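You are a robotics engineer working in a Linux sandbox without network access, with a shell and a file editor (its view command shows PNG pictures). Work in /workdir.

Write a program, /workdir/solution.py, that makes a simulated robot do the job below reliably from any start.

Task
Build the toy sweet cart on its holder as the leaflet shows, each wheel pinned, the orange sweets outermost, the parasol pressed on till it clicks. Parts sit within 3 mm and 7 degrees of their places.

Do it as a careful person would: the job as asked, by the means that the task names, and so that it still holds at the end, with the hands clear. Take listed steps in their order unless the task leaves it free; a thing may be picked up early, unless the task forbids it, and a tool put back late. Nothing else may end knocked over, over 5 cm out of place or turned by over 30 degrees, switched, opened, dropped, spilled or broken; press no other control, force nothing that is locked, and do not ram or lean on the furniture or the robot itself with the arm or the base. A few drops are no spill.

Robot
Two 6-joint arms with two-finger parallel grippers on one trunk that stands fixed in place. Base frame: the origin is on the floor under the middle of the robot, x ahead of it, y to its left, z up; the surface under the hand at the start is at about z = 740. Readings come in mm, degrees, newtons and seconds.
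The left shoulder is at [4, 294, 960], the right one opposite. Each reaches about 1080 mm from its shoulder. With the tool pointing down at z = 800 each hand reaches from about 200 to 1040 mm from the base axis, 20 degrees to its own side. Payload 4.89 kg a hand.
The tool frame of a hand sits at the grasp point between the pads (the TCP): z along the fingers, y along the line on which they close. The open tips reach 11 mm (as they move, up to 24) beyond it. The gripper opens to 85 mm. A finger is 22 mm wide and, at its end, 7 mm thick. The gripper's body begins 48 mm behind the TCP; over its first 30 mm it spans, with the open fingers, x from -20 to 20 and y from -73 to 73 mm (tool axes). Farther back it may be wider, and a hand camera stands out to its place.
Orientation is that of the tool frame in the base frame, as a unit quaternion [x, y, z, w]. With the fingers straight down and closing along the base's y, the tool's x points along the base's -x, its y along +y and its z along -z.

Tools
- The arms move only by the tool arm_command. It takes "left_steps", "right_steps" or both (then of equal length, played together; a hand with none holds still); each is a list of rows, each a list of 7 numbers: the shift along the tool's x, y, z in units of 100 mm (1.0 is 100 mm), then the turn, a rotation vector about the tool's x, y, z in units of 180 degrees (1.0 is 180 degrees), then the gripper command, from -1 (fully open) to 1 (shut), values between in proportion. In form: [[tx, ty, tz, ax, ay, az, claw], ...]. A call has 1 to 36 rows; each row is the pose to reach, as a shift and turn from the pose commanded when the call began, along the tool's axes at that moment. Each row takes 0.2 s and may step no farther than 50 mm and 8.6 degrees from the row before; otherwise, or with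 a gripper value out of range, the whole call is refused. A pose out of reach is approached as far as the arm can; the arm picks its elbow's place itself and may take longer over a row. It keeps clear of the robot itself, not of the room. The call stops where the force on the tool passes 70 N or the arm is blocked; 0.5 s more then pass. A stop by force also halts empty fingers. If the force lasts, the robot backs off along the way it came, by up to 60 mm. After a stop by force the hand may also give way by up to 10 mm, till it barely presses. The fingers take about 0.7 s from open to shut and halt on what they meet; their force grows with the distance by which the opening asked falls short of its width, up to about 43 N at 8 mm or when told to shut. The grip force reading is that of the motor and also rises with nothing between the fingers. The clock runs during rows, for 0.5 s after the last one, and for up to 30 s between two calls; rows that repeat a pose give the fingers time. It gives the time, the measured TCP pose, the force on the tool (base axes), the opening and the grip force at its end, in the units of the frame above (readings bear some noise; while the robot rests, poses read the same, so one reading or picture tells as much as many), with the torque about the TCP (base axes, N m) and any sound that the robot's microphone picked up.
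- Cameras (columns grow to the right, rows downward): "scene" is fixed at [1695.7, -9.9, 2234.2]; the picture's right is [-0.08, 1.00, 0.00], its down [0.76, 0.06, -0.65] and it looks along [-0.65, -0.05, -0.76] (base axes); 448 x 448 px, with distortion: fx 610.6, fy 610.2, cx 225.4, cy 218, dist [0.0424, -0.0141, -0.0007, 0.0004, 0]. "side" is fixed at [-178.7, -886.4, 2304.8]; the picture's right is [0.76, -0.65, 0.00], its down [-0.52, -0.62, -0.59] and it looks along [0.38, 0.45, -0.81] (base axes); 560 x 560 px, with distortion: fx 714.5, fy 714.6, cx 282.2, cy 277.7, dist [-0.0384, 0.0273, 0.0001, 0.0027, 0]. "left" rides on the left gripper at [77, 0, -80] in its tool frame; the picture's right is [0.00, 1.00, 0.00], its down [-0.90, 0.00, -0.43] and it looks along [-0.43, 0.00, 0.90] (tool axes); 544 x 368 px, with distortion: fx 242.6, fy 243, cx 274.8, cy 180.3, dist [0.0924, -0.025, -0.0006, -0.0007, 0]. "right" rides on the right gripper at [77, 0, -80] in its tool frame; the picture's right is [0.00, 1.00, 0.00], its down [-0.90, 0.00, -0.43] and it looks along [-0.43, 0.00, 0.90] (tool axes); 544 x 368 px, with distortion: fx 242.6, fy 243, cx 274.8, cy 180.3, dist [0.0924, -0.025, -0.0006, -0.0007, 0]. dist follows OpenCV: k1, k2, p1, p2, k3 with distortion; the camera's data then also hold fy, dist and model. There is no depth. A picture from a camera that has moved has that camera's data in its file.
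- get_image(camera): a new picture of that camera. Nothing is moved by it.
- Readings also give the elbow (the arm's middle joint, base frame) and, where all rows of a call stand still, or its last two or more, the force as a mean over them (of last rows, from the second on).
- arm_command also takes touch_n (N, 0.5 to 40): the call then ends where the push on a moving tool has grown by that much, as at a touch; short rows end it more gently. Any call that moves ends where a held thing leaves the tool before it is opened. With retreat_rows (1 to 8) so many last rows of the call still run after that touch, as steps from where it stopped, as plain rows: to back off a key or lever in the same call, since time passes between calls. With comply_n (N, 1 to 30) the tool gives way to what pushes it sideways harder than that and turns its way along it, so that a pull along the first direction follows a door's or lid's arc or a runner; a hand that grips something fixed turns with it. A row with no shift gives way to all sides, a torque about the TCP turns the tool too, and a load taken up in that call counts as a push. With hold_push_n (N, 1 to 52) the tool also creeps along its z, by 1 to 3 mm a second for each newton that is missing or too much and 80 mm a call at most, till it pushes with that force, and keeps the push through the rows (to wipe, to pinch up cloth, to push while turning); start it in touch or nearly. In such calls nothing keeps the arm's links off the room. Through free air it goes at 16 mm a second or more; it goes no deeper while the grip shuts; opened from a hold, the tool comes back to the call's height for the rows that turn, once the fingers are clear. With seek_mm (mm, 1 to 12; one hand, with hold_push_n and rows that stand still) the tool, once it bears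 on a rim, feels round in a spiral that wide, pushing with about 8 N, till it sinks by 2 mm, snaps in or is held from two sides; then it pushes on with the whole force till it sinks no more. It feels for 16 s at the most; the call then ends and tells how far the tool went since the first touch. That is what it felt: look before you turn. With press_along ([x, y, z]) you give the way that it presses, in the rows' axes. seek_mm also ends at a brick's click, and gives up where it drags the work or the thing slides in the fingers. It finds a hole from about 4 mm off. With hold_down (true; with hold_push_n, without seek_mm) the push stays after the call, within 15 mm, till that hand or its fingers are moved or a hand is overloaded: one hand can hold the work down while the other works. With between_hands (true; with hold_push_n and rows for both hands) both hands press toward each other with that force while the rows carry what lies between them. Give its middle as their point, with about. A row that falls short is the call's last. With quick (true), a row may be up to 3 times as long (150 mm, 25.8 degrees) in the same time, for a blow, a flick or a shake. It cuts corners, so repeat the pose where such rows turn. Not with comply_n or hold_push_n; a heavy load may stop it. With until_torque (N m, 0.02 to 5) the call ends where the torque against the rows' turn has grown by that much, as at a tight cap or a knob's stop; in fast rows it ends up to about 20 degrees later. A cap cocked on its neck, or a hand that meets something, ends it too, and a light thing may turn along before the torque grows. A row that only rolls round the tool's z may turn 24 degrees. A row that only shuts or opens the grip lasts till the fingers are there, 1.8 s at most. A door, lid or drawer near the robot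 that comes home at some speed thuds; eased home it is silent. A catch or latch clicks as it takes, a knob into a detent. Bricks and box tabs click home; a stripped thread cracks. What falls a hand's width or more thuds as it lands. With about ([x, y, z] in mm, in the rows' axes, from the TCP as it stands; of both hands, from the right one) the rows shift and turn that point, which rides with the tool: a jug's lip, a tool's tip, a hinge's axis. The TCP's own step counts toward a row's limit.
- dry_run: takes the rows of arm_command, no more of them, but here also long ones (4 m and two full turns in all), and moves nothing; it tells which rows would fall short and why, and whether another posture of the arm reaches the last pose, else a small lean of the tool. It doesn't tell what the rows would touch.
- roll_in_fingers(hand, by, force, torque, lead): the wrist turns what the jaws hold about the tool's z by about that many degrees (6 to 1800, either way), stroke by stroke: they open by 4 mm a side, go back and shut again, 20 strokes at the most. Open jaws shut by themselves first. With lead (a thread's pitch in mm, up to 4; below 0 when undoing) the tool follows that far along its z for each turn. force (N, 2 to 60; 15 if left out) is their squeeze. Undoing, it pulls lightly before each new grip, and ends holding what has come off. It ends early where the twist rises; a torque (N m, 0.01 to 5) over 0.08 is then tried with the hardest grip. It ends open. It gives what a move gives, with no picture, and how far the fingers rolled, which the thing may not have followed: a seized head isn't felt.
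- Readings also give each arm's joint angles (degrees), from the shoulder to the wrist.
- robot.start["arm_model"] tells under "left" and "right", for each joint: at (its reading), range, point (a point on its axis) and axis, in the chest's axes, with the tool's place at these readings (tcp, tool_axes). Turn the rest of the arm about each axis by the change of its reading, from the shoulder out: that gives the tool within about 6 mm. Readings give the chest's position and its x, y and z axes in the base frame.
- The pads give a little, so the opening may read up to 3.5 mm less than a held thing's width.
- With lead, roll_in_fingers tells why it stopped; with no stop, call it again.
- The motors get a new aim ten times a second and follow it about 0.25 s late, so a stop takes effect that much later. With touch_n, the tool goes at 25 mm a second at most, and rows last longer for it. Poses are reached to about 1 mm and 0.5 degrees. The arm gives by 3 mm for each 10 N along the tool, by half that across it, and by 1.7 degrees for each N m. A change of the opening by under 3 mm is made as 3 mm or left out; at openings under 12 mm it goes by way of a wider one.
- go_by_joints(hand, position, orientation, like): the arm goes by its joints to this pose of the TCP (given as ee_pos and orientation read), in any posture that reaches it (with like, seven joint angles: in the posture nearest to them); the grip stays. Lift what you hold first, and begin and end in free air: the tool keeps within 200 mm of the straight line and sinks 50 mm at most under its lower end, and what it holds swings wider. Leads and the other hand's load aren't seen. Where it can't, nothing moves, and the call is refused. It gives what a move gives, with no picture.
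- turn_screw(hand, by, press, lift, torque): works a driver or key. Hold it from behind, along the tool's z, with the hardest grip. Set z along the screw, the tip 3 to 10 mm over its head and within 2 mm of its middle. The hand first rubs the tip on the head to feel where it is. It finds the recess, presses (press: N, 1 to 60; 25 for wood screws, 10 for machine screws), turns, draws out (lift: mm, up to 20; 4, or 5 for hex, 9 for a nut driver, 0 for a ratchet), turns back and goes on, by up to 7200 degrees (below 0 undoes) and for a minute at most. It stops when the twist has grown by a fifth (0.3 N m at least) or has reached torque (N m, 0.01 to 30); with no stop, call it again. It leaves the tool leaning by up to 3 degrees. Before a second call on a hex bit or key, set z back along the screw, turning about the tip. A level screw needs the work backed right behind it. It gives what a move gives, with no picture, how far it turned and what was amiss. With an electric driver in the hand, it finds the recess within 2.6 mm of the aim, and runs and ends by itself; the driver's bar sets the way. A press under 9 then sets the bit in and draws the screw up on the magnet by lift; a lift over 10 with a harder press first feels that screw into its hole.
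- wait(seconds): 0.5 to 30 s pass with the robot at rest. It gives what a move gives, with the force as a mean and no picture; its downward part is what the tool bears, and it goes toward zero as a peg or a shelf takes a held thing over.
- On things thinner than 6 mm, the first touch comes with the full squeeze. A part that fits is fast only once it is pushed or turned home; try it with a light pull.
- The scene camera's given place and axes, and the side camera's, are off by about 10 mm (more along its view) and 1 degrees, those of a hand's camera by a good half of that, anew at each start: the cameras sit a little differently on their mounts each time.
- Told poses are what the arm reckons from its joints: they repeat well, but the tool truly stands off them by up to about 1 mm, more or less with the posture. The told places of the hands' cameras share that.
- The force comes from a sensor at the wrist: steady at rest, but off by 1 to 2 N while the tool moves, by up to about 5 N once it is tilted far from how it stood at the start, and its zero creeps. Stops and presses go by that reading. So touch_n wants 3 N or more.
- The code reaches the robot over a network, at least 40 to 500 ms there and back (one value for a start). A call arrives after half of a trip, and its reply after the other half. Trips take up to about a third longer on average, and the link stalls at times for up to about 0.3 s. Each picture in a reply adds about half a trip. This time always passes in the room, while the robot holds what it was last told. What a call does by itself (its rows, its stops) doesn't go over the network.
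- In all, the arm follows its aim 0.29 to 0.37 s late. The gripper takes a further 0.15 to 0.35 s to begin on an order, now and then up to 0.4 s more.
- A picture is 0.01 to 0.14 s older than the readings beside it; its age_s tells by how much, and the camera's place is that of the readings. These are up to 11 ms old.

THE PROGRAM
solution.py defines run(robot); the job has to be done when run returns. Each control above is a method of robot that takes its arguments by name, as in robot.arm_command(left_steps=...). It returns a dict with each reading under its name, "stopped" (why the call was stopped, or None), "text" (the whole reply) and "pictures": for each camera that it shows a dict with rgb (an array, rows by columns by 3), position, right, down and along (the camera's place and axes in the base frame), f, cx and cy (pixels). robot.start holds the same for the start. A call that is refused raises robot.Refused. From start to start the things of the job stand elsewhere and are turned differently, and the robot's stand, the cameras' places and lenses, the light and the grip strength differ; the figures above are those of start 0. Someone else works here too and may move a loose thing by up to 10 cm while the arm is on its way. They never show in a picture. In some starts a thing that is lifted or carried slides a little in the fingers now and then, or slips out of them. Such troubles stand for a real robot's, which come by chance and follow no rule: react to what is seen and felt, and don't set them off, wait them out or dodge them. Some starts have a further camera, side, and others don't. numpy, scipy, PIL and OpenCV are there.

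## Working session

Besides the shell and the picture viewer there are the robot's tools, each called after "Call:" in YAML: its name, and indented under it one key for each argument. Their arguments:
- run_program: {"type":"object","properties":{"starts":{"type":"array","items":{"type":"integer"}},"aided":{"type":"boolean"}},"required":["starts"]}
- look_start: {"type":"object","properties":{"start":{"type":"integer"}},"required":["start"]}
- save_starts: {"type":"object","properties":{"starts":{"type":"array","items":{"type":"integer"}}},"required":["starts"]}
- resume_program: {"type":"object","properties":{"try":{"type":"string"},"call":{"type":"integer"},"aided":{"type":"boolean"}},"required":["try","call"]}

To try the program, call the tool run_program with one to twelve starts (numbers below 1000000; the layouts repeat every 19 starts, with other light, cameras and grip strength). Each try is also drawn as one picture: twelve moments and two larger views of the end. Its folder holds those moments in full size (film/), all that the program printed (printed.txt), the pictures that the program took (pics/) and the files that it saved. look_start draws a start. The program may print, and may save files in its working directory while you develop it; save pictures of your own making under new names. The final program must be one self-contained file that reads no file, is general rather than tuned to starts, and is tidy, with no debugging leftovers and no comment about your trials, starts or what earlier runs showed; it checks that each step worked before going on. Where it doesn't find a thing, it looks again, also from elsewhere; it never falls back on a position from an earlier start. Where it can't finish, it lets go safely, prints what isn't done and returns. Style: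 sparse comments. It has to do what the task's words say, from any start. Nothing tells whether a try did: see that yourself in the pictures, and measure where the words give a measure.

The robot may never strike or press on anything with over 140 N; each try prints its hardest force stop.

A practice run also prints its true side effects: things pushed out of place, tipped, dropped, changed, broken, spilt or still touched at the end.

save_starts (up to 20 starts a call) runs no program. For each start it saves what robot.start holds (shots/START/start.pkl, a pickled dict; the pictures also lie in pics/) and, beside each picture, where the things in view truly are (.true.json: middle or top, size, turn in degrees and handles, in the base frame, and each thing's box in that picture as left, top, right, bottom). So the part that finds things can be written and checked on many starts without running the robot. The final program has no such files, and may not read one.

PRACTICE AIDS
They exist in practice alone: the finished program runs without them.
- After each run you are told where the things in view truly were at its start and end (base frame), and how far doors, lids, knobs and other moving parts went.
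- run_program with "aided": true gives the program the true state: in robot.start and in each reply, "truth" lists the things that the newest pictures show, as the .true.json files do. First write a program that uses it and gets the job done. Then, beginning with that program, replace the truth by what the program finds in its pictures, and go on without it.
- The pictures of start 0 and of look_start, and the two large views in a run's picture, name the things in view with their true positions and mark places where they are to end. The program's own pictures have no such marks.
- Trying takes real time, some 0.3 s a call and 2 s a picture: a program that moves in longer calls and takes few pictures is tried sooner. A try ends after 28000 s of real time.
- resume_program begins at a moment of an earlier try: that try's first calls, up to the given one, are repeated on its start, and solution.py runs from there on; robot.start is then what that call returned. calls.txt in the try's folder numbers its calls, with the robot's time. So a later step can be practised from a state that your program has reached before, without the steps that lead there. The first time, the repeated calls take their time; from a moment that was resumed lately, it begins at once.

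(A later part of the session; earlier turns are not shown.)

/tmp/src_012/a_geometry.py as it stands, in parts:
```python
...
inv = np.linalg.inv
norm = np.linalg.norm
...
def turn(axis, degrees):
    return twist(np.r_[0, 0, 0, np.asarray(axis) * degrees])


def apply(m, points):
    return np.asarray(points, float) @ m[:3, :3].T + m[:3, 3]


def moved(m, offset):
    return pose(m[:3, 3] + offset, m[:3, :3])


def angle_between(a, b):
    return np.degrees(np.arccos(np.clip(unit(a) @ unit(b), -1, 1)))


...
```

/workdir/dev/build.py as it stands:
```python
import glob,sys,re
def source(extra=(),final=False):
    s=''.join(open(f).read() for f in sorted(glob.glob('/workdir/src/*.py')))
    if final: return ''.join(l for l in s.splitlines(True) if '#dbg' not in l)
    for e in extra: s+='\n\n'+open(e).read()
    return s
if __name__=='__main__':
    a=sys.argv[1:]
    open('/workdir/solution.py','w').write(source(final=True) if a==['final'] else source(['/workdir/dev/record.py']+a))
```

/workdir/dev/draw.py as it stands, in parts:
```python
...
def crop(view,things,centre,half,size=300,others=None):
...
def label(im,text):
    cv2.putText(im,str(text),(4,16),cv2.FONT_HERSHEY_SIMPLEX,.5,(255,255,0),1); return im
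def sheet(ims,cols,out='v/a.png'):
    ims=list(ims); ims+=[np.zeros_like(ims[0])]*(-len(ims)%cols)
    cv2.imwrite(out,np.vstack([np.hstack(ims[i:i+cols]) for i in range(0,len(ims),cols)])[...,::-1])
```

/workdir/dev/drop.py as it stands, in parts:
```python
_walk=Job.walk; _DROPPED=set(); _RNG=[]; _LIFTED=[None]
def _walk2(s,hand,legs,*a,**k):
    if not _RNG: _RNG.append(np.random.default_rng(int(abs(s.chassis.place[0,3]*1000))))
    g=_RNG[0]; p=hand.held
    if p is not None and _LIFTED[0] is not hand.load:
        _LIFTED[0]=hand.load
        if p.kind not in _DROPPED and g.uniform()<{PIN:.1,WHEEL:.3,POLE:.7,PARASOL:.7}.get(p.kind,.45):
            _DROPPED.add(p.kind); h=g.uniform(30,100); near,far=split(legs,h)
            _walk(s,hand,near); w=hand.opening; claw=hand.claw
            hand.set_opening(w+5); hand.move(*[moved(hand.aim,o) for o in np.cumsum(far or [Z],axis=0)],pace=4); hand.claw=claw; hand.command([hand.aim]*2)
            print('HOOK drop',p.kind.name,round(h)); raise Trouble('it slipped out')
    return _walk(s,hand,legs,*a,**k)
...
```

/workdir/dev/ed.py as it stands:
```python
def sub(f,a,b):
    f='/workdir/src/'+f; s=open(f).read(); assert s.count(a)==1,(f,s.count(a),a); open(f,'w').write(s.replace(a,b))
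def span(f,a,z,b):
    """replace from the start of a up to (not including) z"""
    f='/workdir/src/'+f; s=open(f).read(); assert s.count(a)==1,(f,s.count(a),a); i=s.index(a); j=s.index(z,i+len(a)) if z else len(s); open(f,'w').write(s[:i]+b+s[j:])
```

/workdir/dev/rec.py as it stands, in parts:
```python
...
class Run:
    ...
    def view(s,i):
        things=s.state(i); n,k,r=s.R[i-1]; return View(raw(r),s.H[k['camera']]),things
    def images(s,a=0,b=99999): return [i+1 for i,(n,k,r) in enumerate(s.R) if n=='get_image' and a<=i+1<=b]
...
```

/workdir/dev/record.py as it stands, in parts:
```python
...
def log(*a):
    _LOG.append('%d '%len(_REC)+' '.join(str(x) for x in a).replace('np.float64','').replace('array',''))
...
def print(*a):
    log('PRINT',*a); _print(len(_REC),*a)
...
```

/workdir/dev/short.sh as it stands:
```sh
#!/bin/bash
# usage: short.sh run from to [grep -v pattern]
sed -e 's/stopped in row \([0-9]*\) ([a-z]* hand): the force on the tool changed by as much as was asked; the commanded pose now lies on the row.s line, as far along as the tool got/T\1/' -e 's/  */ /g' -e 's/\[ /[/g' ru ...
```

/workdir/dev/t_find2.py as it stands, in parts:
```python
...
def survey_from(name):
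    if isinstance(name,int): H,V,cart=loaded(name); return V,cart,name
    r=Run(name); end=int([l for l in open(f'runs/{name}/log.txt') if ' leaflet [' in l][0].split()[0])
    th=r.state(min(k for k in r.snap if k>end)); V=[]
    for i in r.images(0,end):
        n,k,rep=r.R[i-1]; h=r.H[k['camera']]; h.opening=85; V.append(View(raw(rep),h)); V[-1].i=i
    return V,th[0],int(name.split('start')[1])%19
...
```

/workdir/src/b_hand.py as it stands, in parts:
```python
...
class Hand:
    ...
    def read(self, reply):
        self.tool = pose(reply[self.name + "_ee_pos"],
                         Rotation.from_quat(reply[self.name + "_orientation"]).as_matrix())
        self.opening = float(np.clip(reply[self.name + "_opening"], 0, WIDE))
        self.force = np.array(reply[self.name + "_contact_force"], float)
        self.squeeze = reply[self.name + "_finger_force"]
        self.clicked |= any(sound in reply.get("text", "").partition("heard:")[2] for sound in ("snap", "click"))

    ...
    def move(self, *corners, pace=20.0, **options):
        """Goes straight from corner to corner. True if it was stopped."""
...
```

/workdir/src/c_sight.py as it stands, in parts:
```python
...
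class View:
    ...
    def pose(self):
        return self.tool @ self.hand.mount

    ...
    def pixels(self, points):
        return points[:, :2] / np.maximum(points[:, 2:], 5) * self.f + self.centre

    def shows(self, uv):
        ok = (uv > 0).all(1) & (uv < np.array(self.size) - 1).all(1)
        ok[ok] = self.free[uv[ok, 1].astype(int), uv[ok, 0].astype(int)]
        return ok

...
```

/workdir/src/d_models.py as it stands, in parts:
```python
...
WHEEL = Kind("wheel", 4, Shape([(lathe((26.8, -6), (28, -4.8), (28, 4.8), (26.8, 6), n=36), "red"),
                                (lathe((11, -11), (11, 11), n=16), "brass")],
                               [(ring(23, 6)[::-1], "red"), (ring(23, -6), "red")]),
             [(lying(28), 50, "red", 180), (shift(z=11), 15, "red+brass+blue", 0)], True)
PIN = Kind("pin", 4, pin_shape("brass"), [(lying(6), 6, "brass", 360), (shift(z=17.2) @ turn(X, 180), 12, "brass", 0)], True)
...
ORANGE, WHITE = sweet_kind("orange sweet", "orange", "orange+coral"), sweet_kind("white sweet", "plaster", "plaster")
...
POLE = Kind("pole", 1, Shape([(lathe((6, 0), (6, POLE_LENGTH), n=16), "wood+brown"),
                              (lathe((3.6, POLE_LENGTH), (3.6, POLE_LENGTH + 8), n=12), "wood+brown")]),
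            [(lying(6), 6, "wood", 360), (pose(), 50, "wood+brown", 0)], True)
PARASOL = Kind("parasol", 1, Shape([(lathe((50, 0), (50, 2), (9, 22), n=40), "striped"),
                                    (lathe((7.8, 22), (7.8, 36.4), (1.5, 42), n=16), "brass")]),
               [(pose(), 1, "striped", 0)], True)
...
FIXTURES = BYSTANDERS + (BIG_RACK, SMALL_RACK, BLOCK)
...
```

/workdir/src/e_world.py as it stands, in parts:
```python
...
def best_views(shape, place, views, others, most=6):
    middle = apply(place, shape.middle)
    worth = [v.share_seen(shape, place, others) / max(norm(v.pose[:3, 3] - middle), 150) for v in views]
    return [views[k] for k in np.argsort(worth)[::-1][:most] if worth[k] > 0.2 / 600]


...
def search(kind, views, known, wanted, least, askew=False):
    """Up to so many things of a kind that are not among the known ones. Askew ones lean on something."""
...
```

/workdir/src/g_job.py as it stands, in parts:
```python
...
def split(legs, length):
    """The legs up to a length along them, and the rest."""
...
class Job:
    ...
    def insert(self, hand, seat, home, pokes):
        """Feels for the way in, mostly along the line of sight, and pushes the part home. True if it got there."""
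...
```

```bash
cd /workdir && export OMP_NUM_THREADS=1 OPENBLAS_NUM_THREADS=1 && grep -E "MOVE|PRINT|found|doubt" runs/015_start48/log.txt | cut -c1-120 | head -50; cat > dev/t_po.py <<'E'
import sys; sys.path.insert(0,'/workdir/dev')
exec(open('/workdir/dev/t_find2.py').read().split("if __name__")[0])
ims=[]
for name in ('012_start31','015_start55','012_start27','013_start40'):
    V,cart,lay=survey_from(name); known=[cart]
    for kind in FIXTURES+(PARASOL,): known+=search(kind,V,known,kind.count,0.6)
    f=search(POLE,V,known,2,.3)
    for t in f: print(name,round(t.score,2),t.centre,t.centre-cart.place[:3,3],angle_between(t.place[:3,2],Z))
    t=f[1]; G=best_views(t.shape,t.place,V,known)
    ims+=[crop(v,[t],t.centre,100,250,known) for v in G[:5]]+[np.zeros((250,250,3),np.uint8)]*(5-len(G[:5]))
sheet(ims,5)
E
python3 dev/t_po.py
```

```text
54 MOVE wheel left aside [-62. 145.  28.] [-180.   80.   27.] 35 35
65 PRINT HOOK drop wheel 65
65 PRINT The wheel: it slipped out.
196 MOVE pin right aside [ 82. -53.   6.] [-180.   80.    5.] 59 59
317 MOVE wheel right seat [ 111. -224.   27.] [ 58. -67.  55.] 12 12
436 MOVE wheel right seat [ -23. -241.   27.] [-58. -66.  55.] 12 12
558 MOVE wheel left seat [-170.  166.   27.] [-58.  66.  55.] 19 12
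679 MOVE orange sweet left aside [21. 87. 21.] [  20. -220.   -1.] 55 55
691 PRINT HOOK drop orange sweet 89
691 PRINT The orange sweet: it slipped out.
714 found orange sweet [776.22 159.34 755.19] 0.8646240821662041
814 MOVE orange sweet right aside [ 50. 129.  14.] [ 120. -180.   14.] 20 15
940 MOVE white sweet right aside [149.  -3.  21.] [  20. -220.   -1.] 65 65
1063 MOVE orange sweet left aside [177.  56.  21.] [180. 120.  -1.] 40 40
1188 found wheel [694.67 169.01 751.29] 0.7003010355719741
1188 MOVE wheel left seat [-31. 138.  10.] [58. 66. 55.] 45 47
1238 PRINT The wheel isn't in its seat.
1238 MOVE wheel left seat [58. 69. 55.] [58. 66. 55.] 11 12
1256 MOVE pin left seat [-176.   77.    5.] [-58.  86.  61.] 52 38
1275 MOVE pin right seat [-119.  -93.    6.] [-58. -85.  61.] 52 38
1296 MOVE pin right seat [-102. -363.    5.] [ 58. -86.  61.] 38 52
1304 PRINT The pin: it isn't in the fingers.
1312 found pin [ 562.09 -330.35  746.67] 1.142236989028253
1312 MOVE pin right seat [-164. -361.    6.] [ 58. -86.  61.] 52 38
1332 MOVE pin right aside [-45. -87.   6.] [-180. -100.    5.] 52 7
1350 MOVE pin left seat [-181. -100.    5.] [58. 85. 61.] 52 38
1372 MOVE short board left seat [158. 196.  16.] [-92.   0.  72.] 0 0
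1383 PRINT HOOK drop short board 50
1383 PRINT The short board: it slipped out.
1390 found short board [883.92 226.9  756.13] 1.1358873861622953
1390 MOVE short board left seat [158. 196.  15.] [-92.   0.  72.] 0 0
1408 MOVE short board left seat [ 82. 430.  16.] [92. -1. 72.] 0 0
1428 MOVE orange sweet left seat [181. 121.  21.] [-64.   0.  72.] 20 20
1446 MOVE white sweet right seat [  20. -220.   21.] [30. -0. 72.] 0 0
1478 MOVE white sweet right seat [-164.   -1.   21.] [-30.   0.  72.] 0 0
1498 MOVE orange sweet right aside [ 114. -158.   15.] [ 120. -180.   14.] 0 0
1515 MOVE orange sweet right seat [ 120. -199.   14.] [64. -0. 72.] 55 35
1543 MOVE long board left seat [ 35. 250.  24.] [ 0. 37. 72.] 0 0
1554 PRINT HOOK drop long board 30
1554 PRINT The long board: it slipped out.
1561 found long board [761.46 279.92 765.27] 1.1224832643075775
1561 MOVE long board left seat [ 36. 249.  24.] [ 0. 37. 72.] 0 0
1584 MOVE long board left seat [181. 345.  16.] [ -0. -37.  72.] 0 0
1602 MOVE pole right seat [   4. -360.   67.] [-0. -0. 72.] 0 0
1613 PRINT HOOK drop pole 92
1613 PRINT The pole: it slipped out.
1646 found pole [ 728.94 -329.01  808.01] 0.7538540538355902
1646 MOVE pole right seat [   3. -360.   67.] [-0. -0. 72.] 0 0
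1664 MOVE parasol right seat [ 216. -334.   21.] [ -0.  -0. 177.] 15 15
012_start31 0.97 [ 742.29 -386.52  808.15] [  17.31 -365.5    68.55] 0.07462031980995738
012_start31 0.88 [1143.61 -236.    800.03] [ 418.63 -214.98   60.43] 0.12750503203189723
015_start55 0.99 [ 499.95 -378.56  807.65] [ -74.38 -408.28   67.57] 0.19757273722753202
015_start55 0.87 [1034.08  535.51  800.01] [459.75 505.78  59.94] 0.0344737774524523
012_start27 1.08 [ 501.69 -258.76  807.72] [-173.23 -389.16   67.5 ] 0.07112619040860811
012_start27 0.8 [1150.45  -44.35  800.04] [ 475.54 -174.75   59.83] 0.04746807120322322
013_start40 1.08 [ 476.77 -314.12  807.8 ] [-147.55 -393.45   68.2 ] 0.12916331763395358
013_start40 0.77 [1088.71  593.07  800.05] [464.4  513.74  60.46] 0.05079102768157668
```

View /workdir/v/a.png

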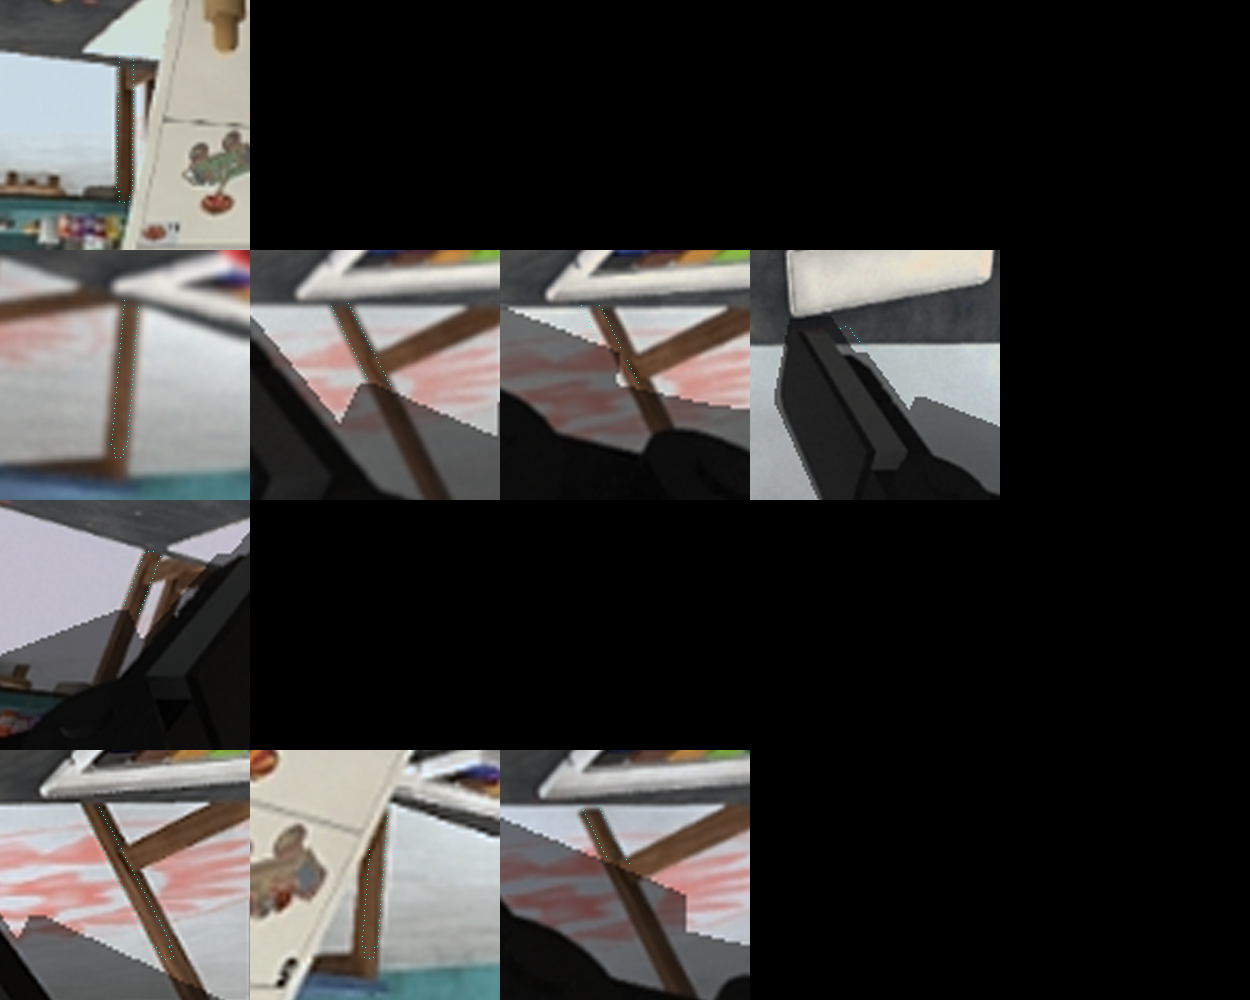

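```bash
cd /workdir && export OMP_NUM_THREADS=1 OPENBLAS_NUM_THREADS=1 && python3 - <<'E'
exec(open('dev/ed.py').read())
sub('d_models.py','(pose(), 50, "wood+brown", 0)','(pose(), 10, "wood+brown", 0)')
E
python3 dev/t_po.py; python3 dev/t_sw.py | tail -10; cat > dev/t_wh.py <<'E'
exec(open('/workdir/dev/rec.py').read())
r=Run('015_start48'); seen=set()
for j in r.images(60,1200):
    for t in r.R[j-1][2].get('truth',[]):
        if t['name']=='cart wheel' and 'centre' in t and abs(t['centre'][0]-690)<60 and 120<t['centre'][1]<260:
            k=str(t)
            if k not in seen: seen.add(k); print(j,t)
c=np.array([694,169,755.]); V=[]
for j in r.images(66,196):
    v,th=r.view(j); q=apply(inv(v.pose),c)
    if q[2]>30 and norm(q)<330 and v.shows(v.pixels(q[None]))[0]: V.append(v); v.j=j
for W in (V[:3],V[:7],V):
    F=search(WHEEL,W,th,2,.3,True); print([(round(float(t.score),2),t.centre,round(angle_between(t.place[:3,2],Z))) for t in F])
sheet([label(crop(v,F[:1],c,70,300,th),v.j) for v in V[:10]],5)
E
python3 dev/t_wh.py
```

```text
012_start31 0.97 [ 742.29 -386.52  808.15] [  17.31 -365.5    68.55] 0.07462031980995738
015_start49 2 [(0.69, array([-3.6 , -3.13, -3.06]), 6)] 0.3
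015_start49 3 [(0.7, array([-3.13, -2.18, -2.66]), 6), (0.32, array([242.48, 504.33, -64.  ]), 90)] 0.3
015_start49 3 [(0.83, array([-2.98, -2.06, -0.67]), 5), (0.4, array([-80.33, 146.45, -64.  ]), 90)] 0.3
015_start49 10 [(0.96, array([-3.15, -2.26, -1.61]), 6), (0.46, array([240.5 , 553.48, -64.01]), 90)] 0.7
  move True True True 1 6 0 0.5
015_start50 2 [(1.03, array([36.29, 12.69, -0.03]), 0), (0.43, array([ 206.79, -345.7 ,  -54.  ]), 90)] 0.2
015_start50 3 [(1.08, array([36.4 , 12.7 , -0.18]), 0), (0.43, array([ 206.79, -345.7 ,  -54.  ]), 90)] 0.3
015_start50 3 [(1.03, array([37.06, 12.87, -0.1 ]), 0), (0.71, array([479.87, -98.87,   0.04]), 0)] 0.4
015_start50 11 [(1.16, array([36.7 , 12.86, -0.31]), 0), (0.7, array([170.3 , 555.49, -54.02]), 90)] 0.6
  move True True True 1 0 0 0.5
60 {'name': 'cart wheel', 'centre': [663.0, 175.0, 768.0], 'size': [22.0, 56.0, 56.0], 'yaw': 3.0, 'tilt': 0, 'foot_top_z': [740.0, 796.0]}
68 {'name': 'cart wheel', 'centre': [696.0, 172.0, 755.0], 'size': [22.0, 56.0, 56.0], 'yaw': 65.0, 'tilt': 78, 'foot_top_z': [731.0, 778.0]}
571 {'name': 'cart wheel', 'centre': [668.0, 144.0, 810.0], 'size': [22.0, 56.0, 56.0], 'yaw': -91.0, 'tilt': 15, 'foot_top_z': [776.0, 845.0]}
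573 {'name': 'cart wheel', 'centre': [668.0, 144.0, 795.0], 'size': [22.0, 56.0, 56.0], 'yaw': -91.0, 'tilt': 15, 'foot_top_z': [761.0, 830.0]}
694 {'name': 'cart wheel', 'centre': [693.0, 168.0, 754.0], 'size': [22.0, 56.0, 56.0], 'yaw': 63.0, 'tilt': 77, 'foot_top_z': [732.0, 777.0]}
[(0.98, array([696.74, 172.7 , 755.23]), 19)]
[(1.01, array([696.95, 172.79, 755.34]), 19)]
[(1.04, array([697.15, 172.61, 755.29]), 19)]Traceback (most recent call last):
  File "/workdir/dev/t_po.py", line 9, in <module>
    t=f[1]; G=best_views(t.shape,t.place,V,known)
      ~^^^
IndexError: list index out of range
```

View /workdir/v/a.png

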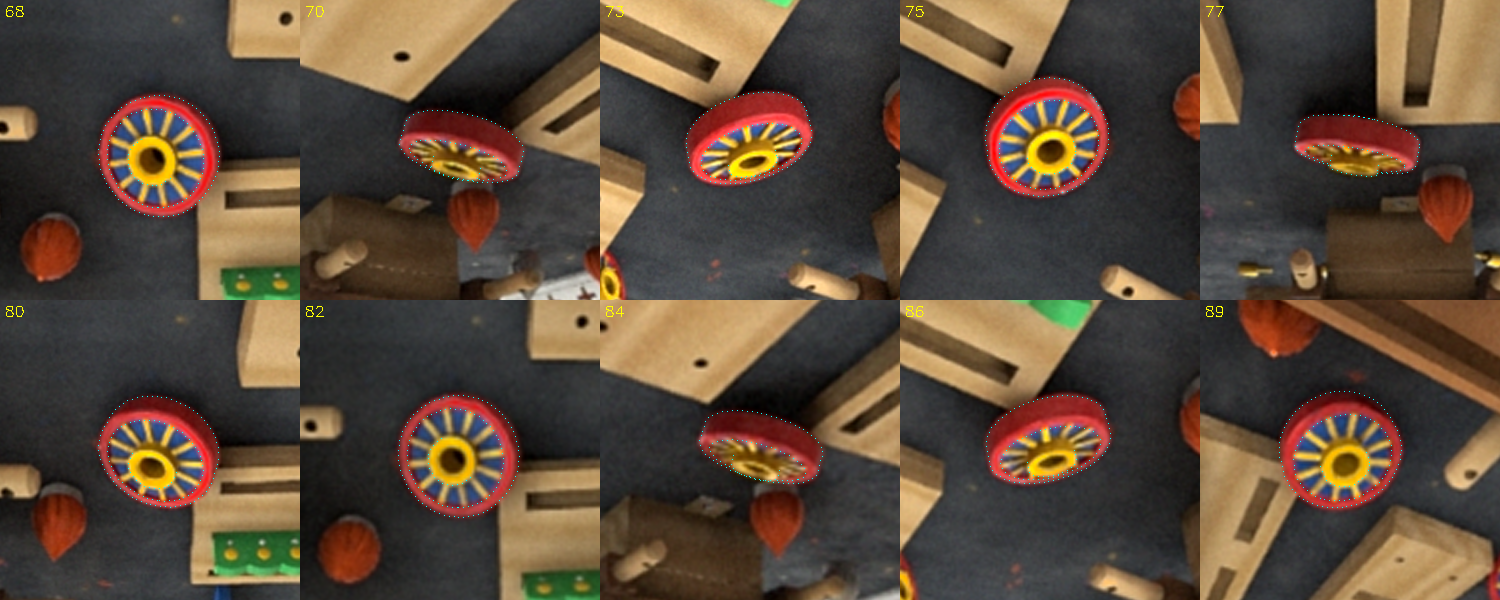

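```bash
cd /workdir && dev/short.sh 015_start55 575 625 "chassis" | cut -c1-140; echo ...;  dev/short.sh 015_start55 695 750 "chassis" | cut -c1-140; python3 - <<'E'
import glob,re
for f in sorted(glob.glob('/workdir/runs/01[35]_*/log.txt')):
    cur=None; out=[]
    for l in open(f):
        if ' MOVE ' in l:
            cur=[] if 'sweet' in l and ' seat ' in l else None
            if cur is not None: out.append(cur); cur.append('L'+l.split()[-1])
        elif cur is not None:
            m=re.match(r'\d+ poke \[.*?\] (\S+)',l)
            if m: cur.append(m.group(1))
            m=re.match(r'\d+ push \d+ (\S+)',l)
            if m: cur.append('p'+m.group(1))
    print(f.split('/')[3],' | '.join(' '.join(c) for c in out))
E
```

```text
579 found orange sweet [405.32 -166.22 754.32] 0.6876699097514369
579 MOVE orange sweet right seat [-178. -270. 21.] [-64. -0. 72.] 20 20
584 take [0.37 0.61 -0.24 0.01 -0. -0. ] 0.68 53
586 grip 29.6 17.2 [-0.27 0.04 0.17 0.03 0.1 0.21] [0.2 -1. 0.6]
590 load [-0.73 0.18 -0.03 0.27 0.08 -0.71] 0.33 42 [0.37 0.3 0.19 0.31 0.17 0.17 0.16 0.36 0.38 0.3 0.2 ]
592 load [-0.35 0.46 -0.06 -0.27 0.32 -0.44] 0.37 41 [0.34 0.4 0.28 0.38 0.28 0.2 0.1 0.41 0.34 0.38 0.29]
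592 line [1.37 -0.19 0.35 -0.29 -0.26 -0. ]
594 poke [0. -0. 0.] 3.68 [-0.2 -0.7 0. ] [2.15 0.44 -3.14 -0.11 -0.08 0.13]
596 poke [-1. -0.02 0. ] 5.28 [0.2 -0.8 0. ] [1.28 -0.35 -5.15 0. 0.14 0.15]
598 poke [1. 0.02 -0. ] 4.28 [0.1 -0.6 -0.1] [1.88 -0.05 -3.87 0.1 0.14 -0.42]
600 poke [-2. -0.04 0. ] 5.08 [-0.1 -0.2 -0.1] [0.17 -0.25 -5.33 0. 0.03 0.15]
602 poke [2. 0.04 -0. ] 2.78 [-0.8 -1.5 0.6] [2.51 0.74 -2.05 0. 0.03 0.15]
604 poke [0.02 -1. 0. ] 3.58 [0.4 -0.5 0.4] [1.74 0.35 -3.18 0. 0.03 0.15]
606 poke [-0.02 1. -0. ] 4.38 [-0.3 -0.7 0.3] [1.63 -0.35 -4.07 -0.04 -0.44 -0.32]
608 load [-1.2 0.05 -0.02 0.15 -0.01 0.35] 0.44 41 [0.25 0.24 0.29 0.38 0.26 0.23 0.07 0.52 0.27 0.25 0.3 ]
608 line [0.79 0.2 0.12 0.32 -0.06 -0. ]
610 poke [-3. 0.04 0. ] 4.6 [1.2 0.7 1.6] [-0.95 -0.86 -5.24 0.36 0.18 0.22]
612 poke [3. -0.04 -0. ] 2.9 [0.6 -0.3 1.7] [3.74 0.51 -1.73 -0.61 -0.05 -0.19]
614 poke [-1.01 -0.98 0. ] 3.6 [0.7 0. 0.6] [0.31 -0.07 -3.72 0.48 0.42 0.24]
616 poke [1.01 0.98 -0. ] 4.4 [0.3 -1.1 1.2] [2.37 -0.48 -3.82 -0.41 -0.52 -0.04]
618 poke [-0.98 1.01 0. ] 4.1 [0.3 -0.6 0.9] [-0.37 -0.46 -4.5 0.13 0.31 -0.41]
620 poke [0.98 -1.01 -0. ] 1.0 [0.7 0.1 0.5] [2.25 1.21 -0.25 0.05 -0.16 0.04]
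623 seated orange sweet 1 [-1.72 0.76 -0. -0.54 -1.21 -0.08] 0.76 53
623 MOVE white sweet right seat [186. -25. 21.] [30. 0. 72.] 0 0
...
699 take [-0.12 2.88 0.28 -0.11 -0. 1.09] 0.71 84
701 grip 29.3 17.4 [0.3 -0.25 0.01 0.24 0.02 -0.23] [0.9 -1.8 2.5]
705 load [0.94 -0.32 0.04 0.85 0.01 0.22] 0.42 67 [0.44 0.09 0.1 0.44 0.45 0.09 0.1 0.48 0.48 0.08 0.1 ]
707 load [1.03 -0.36 0.03 1.23 -0.04 -0.13] 0.46 66 [0.47 0.11 0.07 0.43 0.44 0.09 0.08 0.46 0.46 0.12 0.07]
707 line [0.31 0.22 0.04 -0.41 -0.02 -0. ]
709 poke [0. 0. -0.] 5.45 [0.6 -1. 0.2] [-3.33 -0.36 -4.32 0.25 0.03 0.02]
711 poke [0.96 0.28 -0. ] 6.75 [0.3 -0.5 -0.6] [-4.3 0.61 -5.22 0.22 0.25 0.03]
713 poke [-0.96 -0.28 0. ] 6.34 [0.3 -0.7 0.6] [-2.96 -0.14 -5.67 -0.39 -0.17 -0.16]
715 poke [1.92 0.55 -0. ] 3.15 [0.3 -0.2 0.5] [-3.36 -0.13 -1.49 0.12 0.12 0.06]
717 poke [-1.92 -0.55 0. ] 6.44 [0.3 -0.5 0.1] [-2.84 -0.18 -5.88 -0.16 -0.07 0.25]
719 poke [-0.28 0.96 -0. ] 6.64 [0.1 -1.1 -0.1] [-3.21 0.56 -5.86 0.11 -0.34 -0.57]
721 poke [0.28 -0.96 0. ] 4.85 [0.5 -1.4 -0.7] [-3. -0.68 -3.82 0.02 0.35 0.23]
723 load [0.12 -0.32 0.01 0.32 0.11 0.2 ] 0.3 66 [0.49 0.12 0.1 0.36 0.45 0.11 0.08 0.47 0.5 0.16 0.11]
723 SLID orange sweet [2.84 0.71 -1.25] 7.057178114347505
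723 line [3.99 0.3 1.24 1.96 -6.86 0. ]
725 load [-0.08 -0.01 0.02 0.41 0.14 -0.22] 0.43 64 [0.29 0.1 0.08 0.42 0.13 0.1 0.08 0.4 0.28 0.1 0.08]
725 line [-0.71 0.28 -0.35 -0.25 -0.07 0. ]
727 poke [2.89 0.79 -0. ] 3.48 [0.5 -0.6 2.2] [-4.13 -0.78 -1.71 -0.4 -0. 0.26]
729 poke [-2.89 -0.79 0. ] 7.68 [-0.1 -0.7 1.7] [-1.01 0.3 -8.18 0.26 -0.12 -0.02]
731 poke [0.7 1.23 -0. ] 6.58 [0.9 -1.9 0.6] [-3.7 0.31 -5.49 0.09 0.3 0.02]
733 poke [-0.7 -1.23 0. ] 6.18 [0.8 -0.9 1.5] [-2.2 -0.82 -5.81 -0.12 -0.44 0.18]
735 poke [1.23 -0.7 -0. ] 4.98 [1.1 0. 1.6] [-3.73 -1.18 -3.62 -0.24 0.28 -0.37]
737 poke [-1.23 0.7 0. ] 7.78 [0.3 -0.4 1.5] [-1.93 1.16 -7.82 0.22 -0.01 -0.13]
739 poke [2.89 0.79 -0. ] 3.58 [-0.3 -0.2 1.9] [-4.48 -0.36 -1.65 -0.16 -0.32 0.07]
740 push 8 3.38 [0.6 -0.9 1.7] [-3.99 -0.43 -1.68 0.12 0.08 0.01]
741 push 12 2.88 [-0.4 -0.3 1.5] [-3.86 -0.04 -1.2 0.2 -0.28 0.1 ]
742 push 12 2.28 [-1.5 -0.6 0.8] [-3.08 -0.49 -0.92 0.05 -0.89 0.12]
750 seated orange sweet 3 [-0.02 -0.56 0.45 -0.99 0.39 0.04] 0.7 173
750 MOVE long board left seat [23. 150. 16.] [-0. 37. 72.] 0 0
013_start38 L20 -0.4 | L20 -0.36 | L0 1.31 | L55 0.03
013_start39 L20 0.46 | L20 5.87 -0.33 | L0 7.76 8.36 1.56 | L20 0.36
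013_start40 L20 4.18 0.18 | L20 0.19 | L0 0.07 | L40 0.23
013_start41 L20 -0.52 | L20 -0.45 | L0 0.56 | L40 0.96
013_start42 L20 0.12 | L20 5.11 4.91 5.91 4.81 5.81 5.71 6.11 3.42 p3.02 p0.42 | L0 0.62 | L20 0.35
013_start43 L0 0.99 | L20 0.3 | L40 0.04 | L35 -0.18
013_start44 L20 | L20 -0.28 | L20 0.15 | L0 -0.34 | L0 0.24
013_start46 L20 6.53 7.23 0.63 | L20 0.26 | L0 7.2 7.4 0.8 | L40 0.71
015_start47 L20 0.39 | L20 0.18 | L20 0.64 | L20
015_start48 L20 -0.08 | L0 7.14 6.94 7.04 7.34 6.74 7.54 1.05 | L0 0.63 | L35 4.09 5.69 3.99 5.39 0.99
015_start49 L20 0.05 | L20 -0.33 | L0 7.27 7.97 0.97 | L55 1.51
015_start50 L20 -0.18 | L0 0.38 | L20 -0.24 | L0 1.12
015_start51 L20 0.74 | L0 0.08 | L0 0.65 | L20
015_start53 L20 0.19 | L0 0.77 | L0 0.65 | L35 0.07
015_start54 L20 | L20 -0.16 | L0 | L0 0.25 | L55 5.12 5.92 5.22 5.92 4.42 5.72 5.22 6.37 1.86
015_start55 L20 | L20 3.68 5.28 4.28 5.08 2.78 3.58 4.38 4.6 2.9 3.6 4.4 4.1 1.0 | L0 | L0 1.28 | L20 0.25 | L35 5.45 6.75 6.34 3.15 6.44 6.64 4.85 3.48 7.68 6.58 6.18 4.98 7.78 3.58 p3.38 p2.88 p2.28
```

```bash
cd /workdir && python3 - <<'E'
import glob,re,collections
C=collections.Counter(); S=collections.Counter()
for f in sorted(glob.glob('/workdir/runs/01[0-5]_*/log.txt')+glob.glob('/workdir/runs/00[89]_*/log.txt')):
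    L=open(f).read().split('\n')
    for i,l in enumerate(L):
        if ' MOVE ' in l:
            kind=re.search(r'MOVE (.*?) (left|right)',l).group(1)
            seg=[]
            for m in L[i+1:]:
                if ' MOVE ' in m: break
                seg.append(m)
            g=[m for m in seg if re.match(r'\d+ grip',m)]
            if not g: continue
            t='\n'.join(seg); hook='HOOK' in t
            slip=('slipped' in t or "isn't in the fingers" in t) and not hook
            C[kind]+=1; S[kind]+=slip
            if kind=='parasol': print(f.split('/')[3],l.split()[-2:],g[0][:40],'SLIP' if slip else '', 'SLID' if 'SLID' in t else '')
            elif slip: print('   ',f.split('/')[3],l[:60],g[0][:30],[m[:50] for m in seg if 'PRINT' in m])
print(C,S)
E
```

```text
008_start12 ['0', '0'] 557 grip 15.5  
008_start9 ['0', '0'] 549 grip 15.5  
010_start21 ['0', '0'] 458 grip 15.7 18.9 [ 0.49  0.33 -0.69  0  
    010_start23 211 MOVE pin right aside [-50. -84.   7.] [-180.     60.     220 grip 24.1 0.1 [-0.21  0.78 ["220 PRINT The pin: it isn't in the fingers."]
010_start24 ['0', '0'] 493 grip 15.5 16.5 [ 0.38 -0.19  0.16 -0  
    010_start26 81 MOVE pin left aside [75. 74.  6.] [180.   140.     5.64]  89 grip 26.5 0.0 [-0.59  0.06  ["89 PRINT The pin: it isn't in the fingers."]
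    010_start26 98 MOVE pin left aside [73. 75.  6.] [180.   140.     5.64]  105 grip 26.5 0.0 [-0.11 -0.19 ["105 PRINT The pin: it isn't in the fingers."]
    010_start26 131 MOVE pin left aside [76. 74.  6.] [180.   140.     5.64] 138 grip 26.5 0.0 [ 0.2  -0.15 ["138 PRINT The pin: it isn't in the fingers."]
010_start26 ['0', '0'] 576 grip 15.6 19.8 [ 0.35 -0.33  0.61 -0  
010_start30 ['0', '0'] 465 grip 15.5 18.2 [ 0.33 -0.08  0.12 -0  
010_start32 ['1', '0'] 468 grip 15.6 19.0 [ 0.27 -0.03 -0.41 -0  
010_start36 ['0', '0'] 454 grip 15.6 19.3 [-0.46  0.02 -0.13  0  
012_start19 ['0', '0'] 529 grip 15.6 18.5 [-0.17 -1.12 -0.01 -0  
012_start20 ['0', '0'] 514 grip 15.6 20.3 [ 0.29 -0.12  0.17  0  
    012_start25 333 MOVE pin left aside [-89. -35.   6.] [-180.  -60.    6.] 342 grip 22.4 0.1 [ 0.34  0.1  ["342 PRINT The pin: it isn't in the fingers."]
    012_start25 577 MOVE long board left seat [-187.  258.   16.] [  0. -37. 584 grip 8.8 18.8 [-0.33  0.34 ['585 PRINT The long board: it slipped out.', '607 PRINT Stopped: no way to fit a long board', '608 PRINT Not done: the long board at [  0. -37.] ', '608 PRINT Not done: the pole at [0. 0.] on the car', '608 PRINT Not done: the parasol at [0. 0.] on the ']
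012_start28 ['15', '15'] 484 grip 15.5 16.7 [-0.15 -0.3   0.13  0  
012_start29 ['15', '15'] 509 grip 15.6 19.1 [ 0.14  0.51  0.46 -0  
012_start31 ['15', '15'] 495 grip 15.7 20.2 [ 0.13  0.59  0.54 -0  
012_start33 ['0', '0'] 639 grip 15.6 17.0 [ 0.06  0.45  0.41 -0  
012_start34 ['0', '0'] 495 grip 15.6 16.2 [ 0.06 -0.68  0.66 -0  SLID
012_start35 ['0', '0'] 493 grip 15.7 16.7 [-0.28 -0.21  0.65  0  
    012_start37 90 MOVE pin left aside [100.  40.   6.] [-180.    0.    6.]  99 grip 26.7 0.1 [-0.32  0.29  ["99 PRINT The pin: it isn't in the fingers."]
    012_start37 207 MOVE pin left seat [180. 404.   6.] [58. 86. 61.] 52 38 216 grip 11.9 17.5 [-0.06 -0.2 ['217 PRINT The pin: it slipped out.']
    012_start37 295 MOVE pin left seat [178. 451.   7.] [58. 86. 61.] 45 45 303 grip 11.9 17.8 [ 0.22  0.0 ['304 PRINT The pin: it slipped out.']
012_start37 ['0', '0'] 560 grip 15.7 16.9 [-0.08  0.23  0.02  0  
012_start45 ['0', '0'] 495 grip 15.6 17.2 [ 0.26  0.05  0.06 -0  
    013_start38 651 MOVE pin right seat [180. -80.   6.] [ 58. -85.  61.] 52 659 grip 8.0 0.1 [-0.23 -0.19  ["659 PRINT The pin: it isn't in the fingers."]
013_start38 ['0', '0'] 1228 grip 15.6 16.8 [-0.15  0.47  0.56 -  
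013_start39 ['0', '0'] 532 grip 15.7 18.6 [-0.03  0.68  0.13 -0  
    013_start40 156 MOVE pin right seat [ 164. -239.    6.] [ 58. -85.  61.] 165 grip 9.6 0.0 [ 0.08  0.4   ["165 PRINT The pin: it isn't in the fingers."]
013_start40 ['0', '0'] 449 grip 15.6 18.9 [ 0.22 -0.72  0.51  0  
    013_start41 245 MOVE pin right seat [-181.   80.    6.] [-58. -85.  61.] 255 grip 7.5 0.0 [ 0.4   0.34  ["255 PRINT The pin: it isn't in the fingers."]
013_start41 ['15', '15'] 504 grip 15.6 18.4 [-0.   -0.1   0.29  0  
    013_start42 234 MOVE pin right aside [-50. -83.   7.] [-180. -100.    6. 241 grip 9.9 17.6 [-0.12  0.38 ["242 PRINT The pin: it isn't in the fingers."]
013_start42 ['0', '0'] 499 grip 15.6 16.8 [-0.15  0.2   0.08  0 SLIP 
013_start42 ['0', '0'] 514 grip 15.6 18.1 [ 0.27 -0.21 -0.42 -0 SLIP 
013_start42 ['15', '15'] 530 grip 15.6 16.8 [-0.25 -0.2  -0.31 -0  
013_start43 ['0', '0'] 492 grip 15.6 17.5 [ 0.01  0.48  0.3  -0  
    013_start44 89 MOVE pin left aside [53. 74.  6.] [180. 320.   6.] 43 58 97 grip 28.8 18.1 [-0.26  0.13 ['98 PRINT The pin: it slipped out.']
013_start44 ['0', '0'] 561 grip 15.6 19.7 [-0.6   0.14  0.02 -0  
013_start46 ['15', '15'] 552 grip 15.6 20.8 [-0.16  0.95  0.56 -0  
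    015_start47 216 MOVE pin right seat [-192. -250.    7.] [-58. -86.  61.] 224 grip 9.1 0.0 [-0.06  0.31  ["224 PRINT The pin: it isn't in the fingers."]
    015_start48 1296 MOVE pin right seat [-102. -363.    5.] [ 58. -86.  61. 1304 grip 7.6 0.4 [ 0.06  0.09 ["1304 PRINT The pin: it isn't in the fingers."]
015_start48 ['15', '15'] 1671 grip 15.6 19.2 [ 0.11 -0.33 -0.21 -  
    015_start50 586 MOVE pole right seat [  17. -366.   67.] [-0. -0. 72.] 0 593 grip 12.0 15.8 [ 0.33 -0.0 ['595 PRINT The pole: it slipped out.', '930 PRINT Stopped: no way to fit a pole', '931 PRINT Not done: the pole at [0. 0.] on the car', '931 PRINT Not done: the parasol at [0. 0.] on the ']
015_start53 ['0', '0'] 570 grip 15.7 17.3 [0.04 0.53 0.21 0.11   
015_start53 ['0', '0'] 588 grip 15.7 17.4 [ 0.2   0.28 -0.47  0  
    015_start55 282 MOVE pin right aside [-144.   44.    6.] [-180.  -40.    289 grip 31.6 19.0 [ 0.38  0.1 ['290 PRINT The pin: it slipped out.']
015_start55 ['0', '0'] 865 grip 15.7 19.2 [-0.23 -0.18 -0.08 -0  
015_start55 ['0', '0'] 882 grip 15.7 18.6 [ 0.64 -0.02  0.35  0 SLIP 
015_start55 ['15', '15'] 899 grip 15.7 19.3 [-0.03  0.29  0.29 -0  
Counter({'pin': 267, 'wheel': 175, 'short board': 96, 'orange sweet': 92, 'white sweet': 91, 'long board': 83, 'pole': 35, 'parasol': 34}) Counter({'pin': 16, 'parasol': 3, 'long board': 1, 'pole': 1, 'orange sweet': 0, 'wheel': 0, 'short board': 0, 'white sweet': 0})
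```

```bash
cd /workdir && python3 - <<'E'
s=open('dev/drop.py').read()
s=s.replace("{PIN:.1,WHEEL:.3,POLE:.7,PARASOL:.7}.get(p.kind,.45)","{PIN:.08,WHEEL:.35,POLE:.9,PARASOL:.3,ORANGE:.6,WHITE:.6}.get(p.kind,.35)")
s=s.replace("h=g.uniform(30,100);","h=g.uniform(35,58) if p.kind in (ORANGE,WHITE) else g.uniform(30,110);")
s=s.replace("_walk(s,hand,near); w=","_walk(s,hand,near)\n            if p.kind in (ORANGE,WHITE,POLE): hand.move(moved(hand.aim@turn(Y,g.choice((-1,1))*g.uniform(5,25)*(p.kind is not POLE)),g.uniform(-4,4,3)*(1,1,0)*(h>60)))\n            w=")
open('dev/drop.py','w').write(s)
E
cat dev/drop.py; python3 dev/build.py dev/drop.py && python3 -c "import solution"
```

```text
_walk=Job.walk; _DROPPED=set(); _RNG=[]; _LIFTED=[None]
def _walk2(s,hand,legs,*a,**k):
    if not _RNG: _RNG.append(np.random.default_rng(int(abs(s.chassis.place[0,3]*1000))))
    g=_RNG[0]; p=hand.held
    if p is not None and _LIFTED[0] is not hand.load:
        _LIFTED[0]=hand.load
        if p.kind not in _DROPPED and g.uniform()<{PIN:.08,WHEEL:.35,POLE:.9,PARASOL:.3,ORANGE:.6,WHITE:.6}.get(p.kind,.35):
            _DROPPED.add(p.kind); h=g.uniform(35,58) if p.kind in (ORANGE,WHITE) else g.uniform(30,110); near,far=split(legs,h)
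            _walk(s,hand,near)
            if p.kind in (ORANGE,WHITE,POLE): hand.move(moved(hand.aim@turn(Y,g.choice((-1,1))*g.uniform(5,25)*(p.kind is not POLE)),g.uniform(-4,4,3)*(1,1,0)*(h>60)))
            w=hand.opening; claw=hand.claw
            hand.set_opening(w+5); hand.move(*[moved(hand.aim,o) for o in np.cumsum(far or [Z],axis=0)],pace=4); hand.claw=claw; hand.command([hand.aim]*2)
            print('HOOK drop',p.kind.name,round(h)); raise Trouble('it slipped out')
    return _walk(s,hand,legs,*a,**k)
Job.walk=_walk2
```

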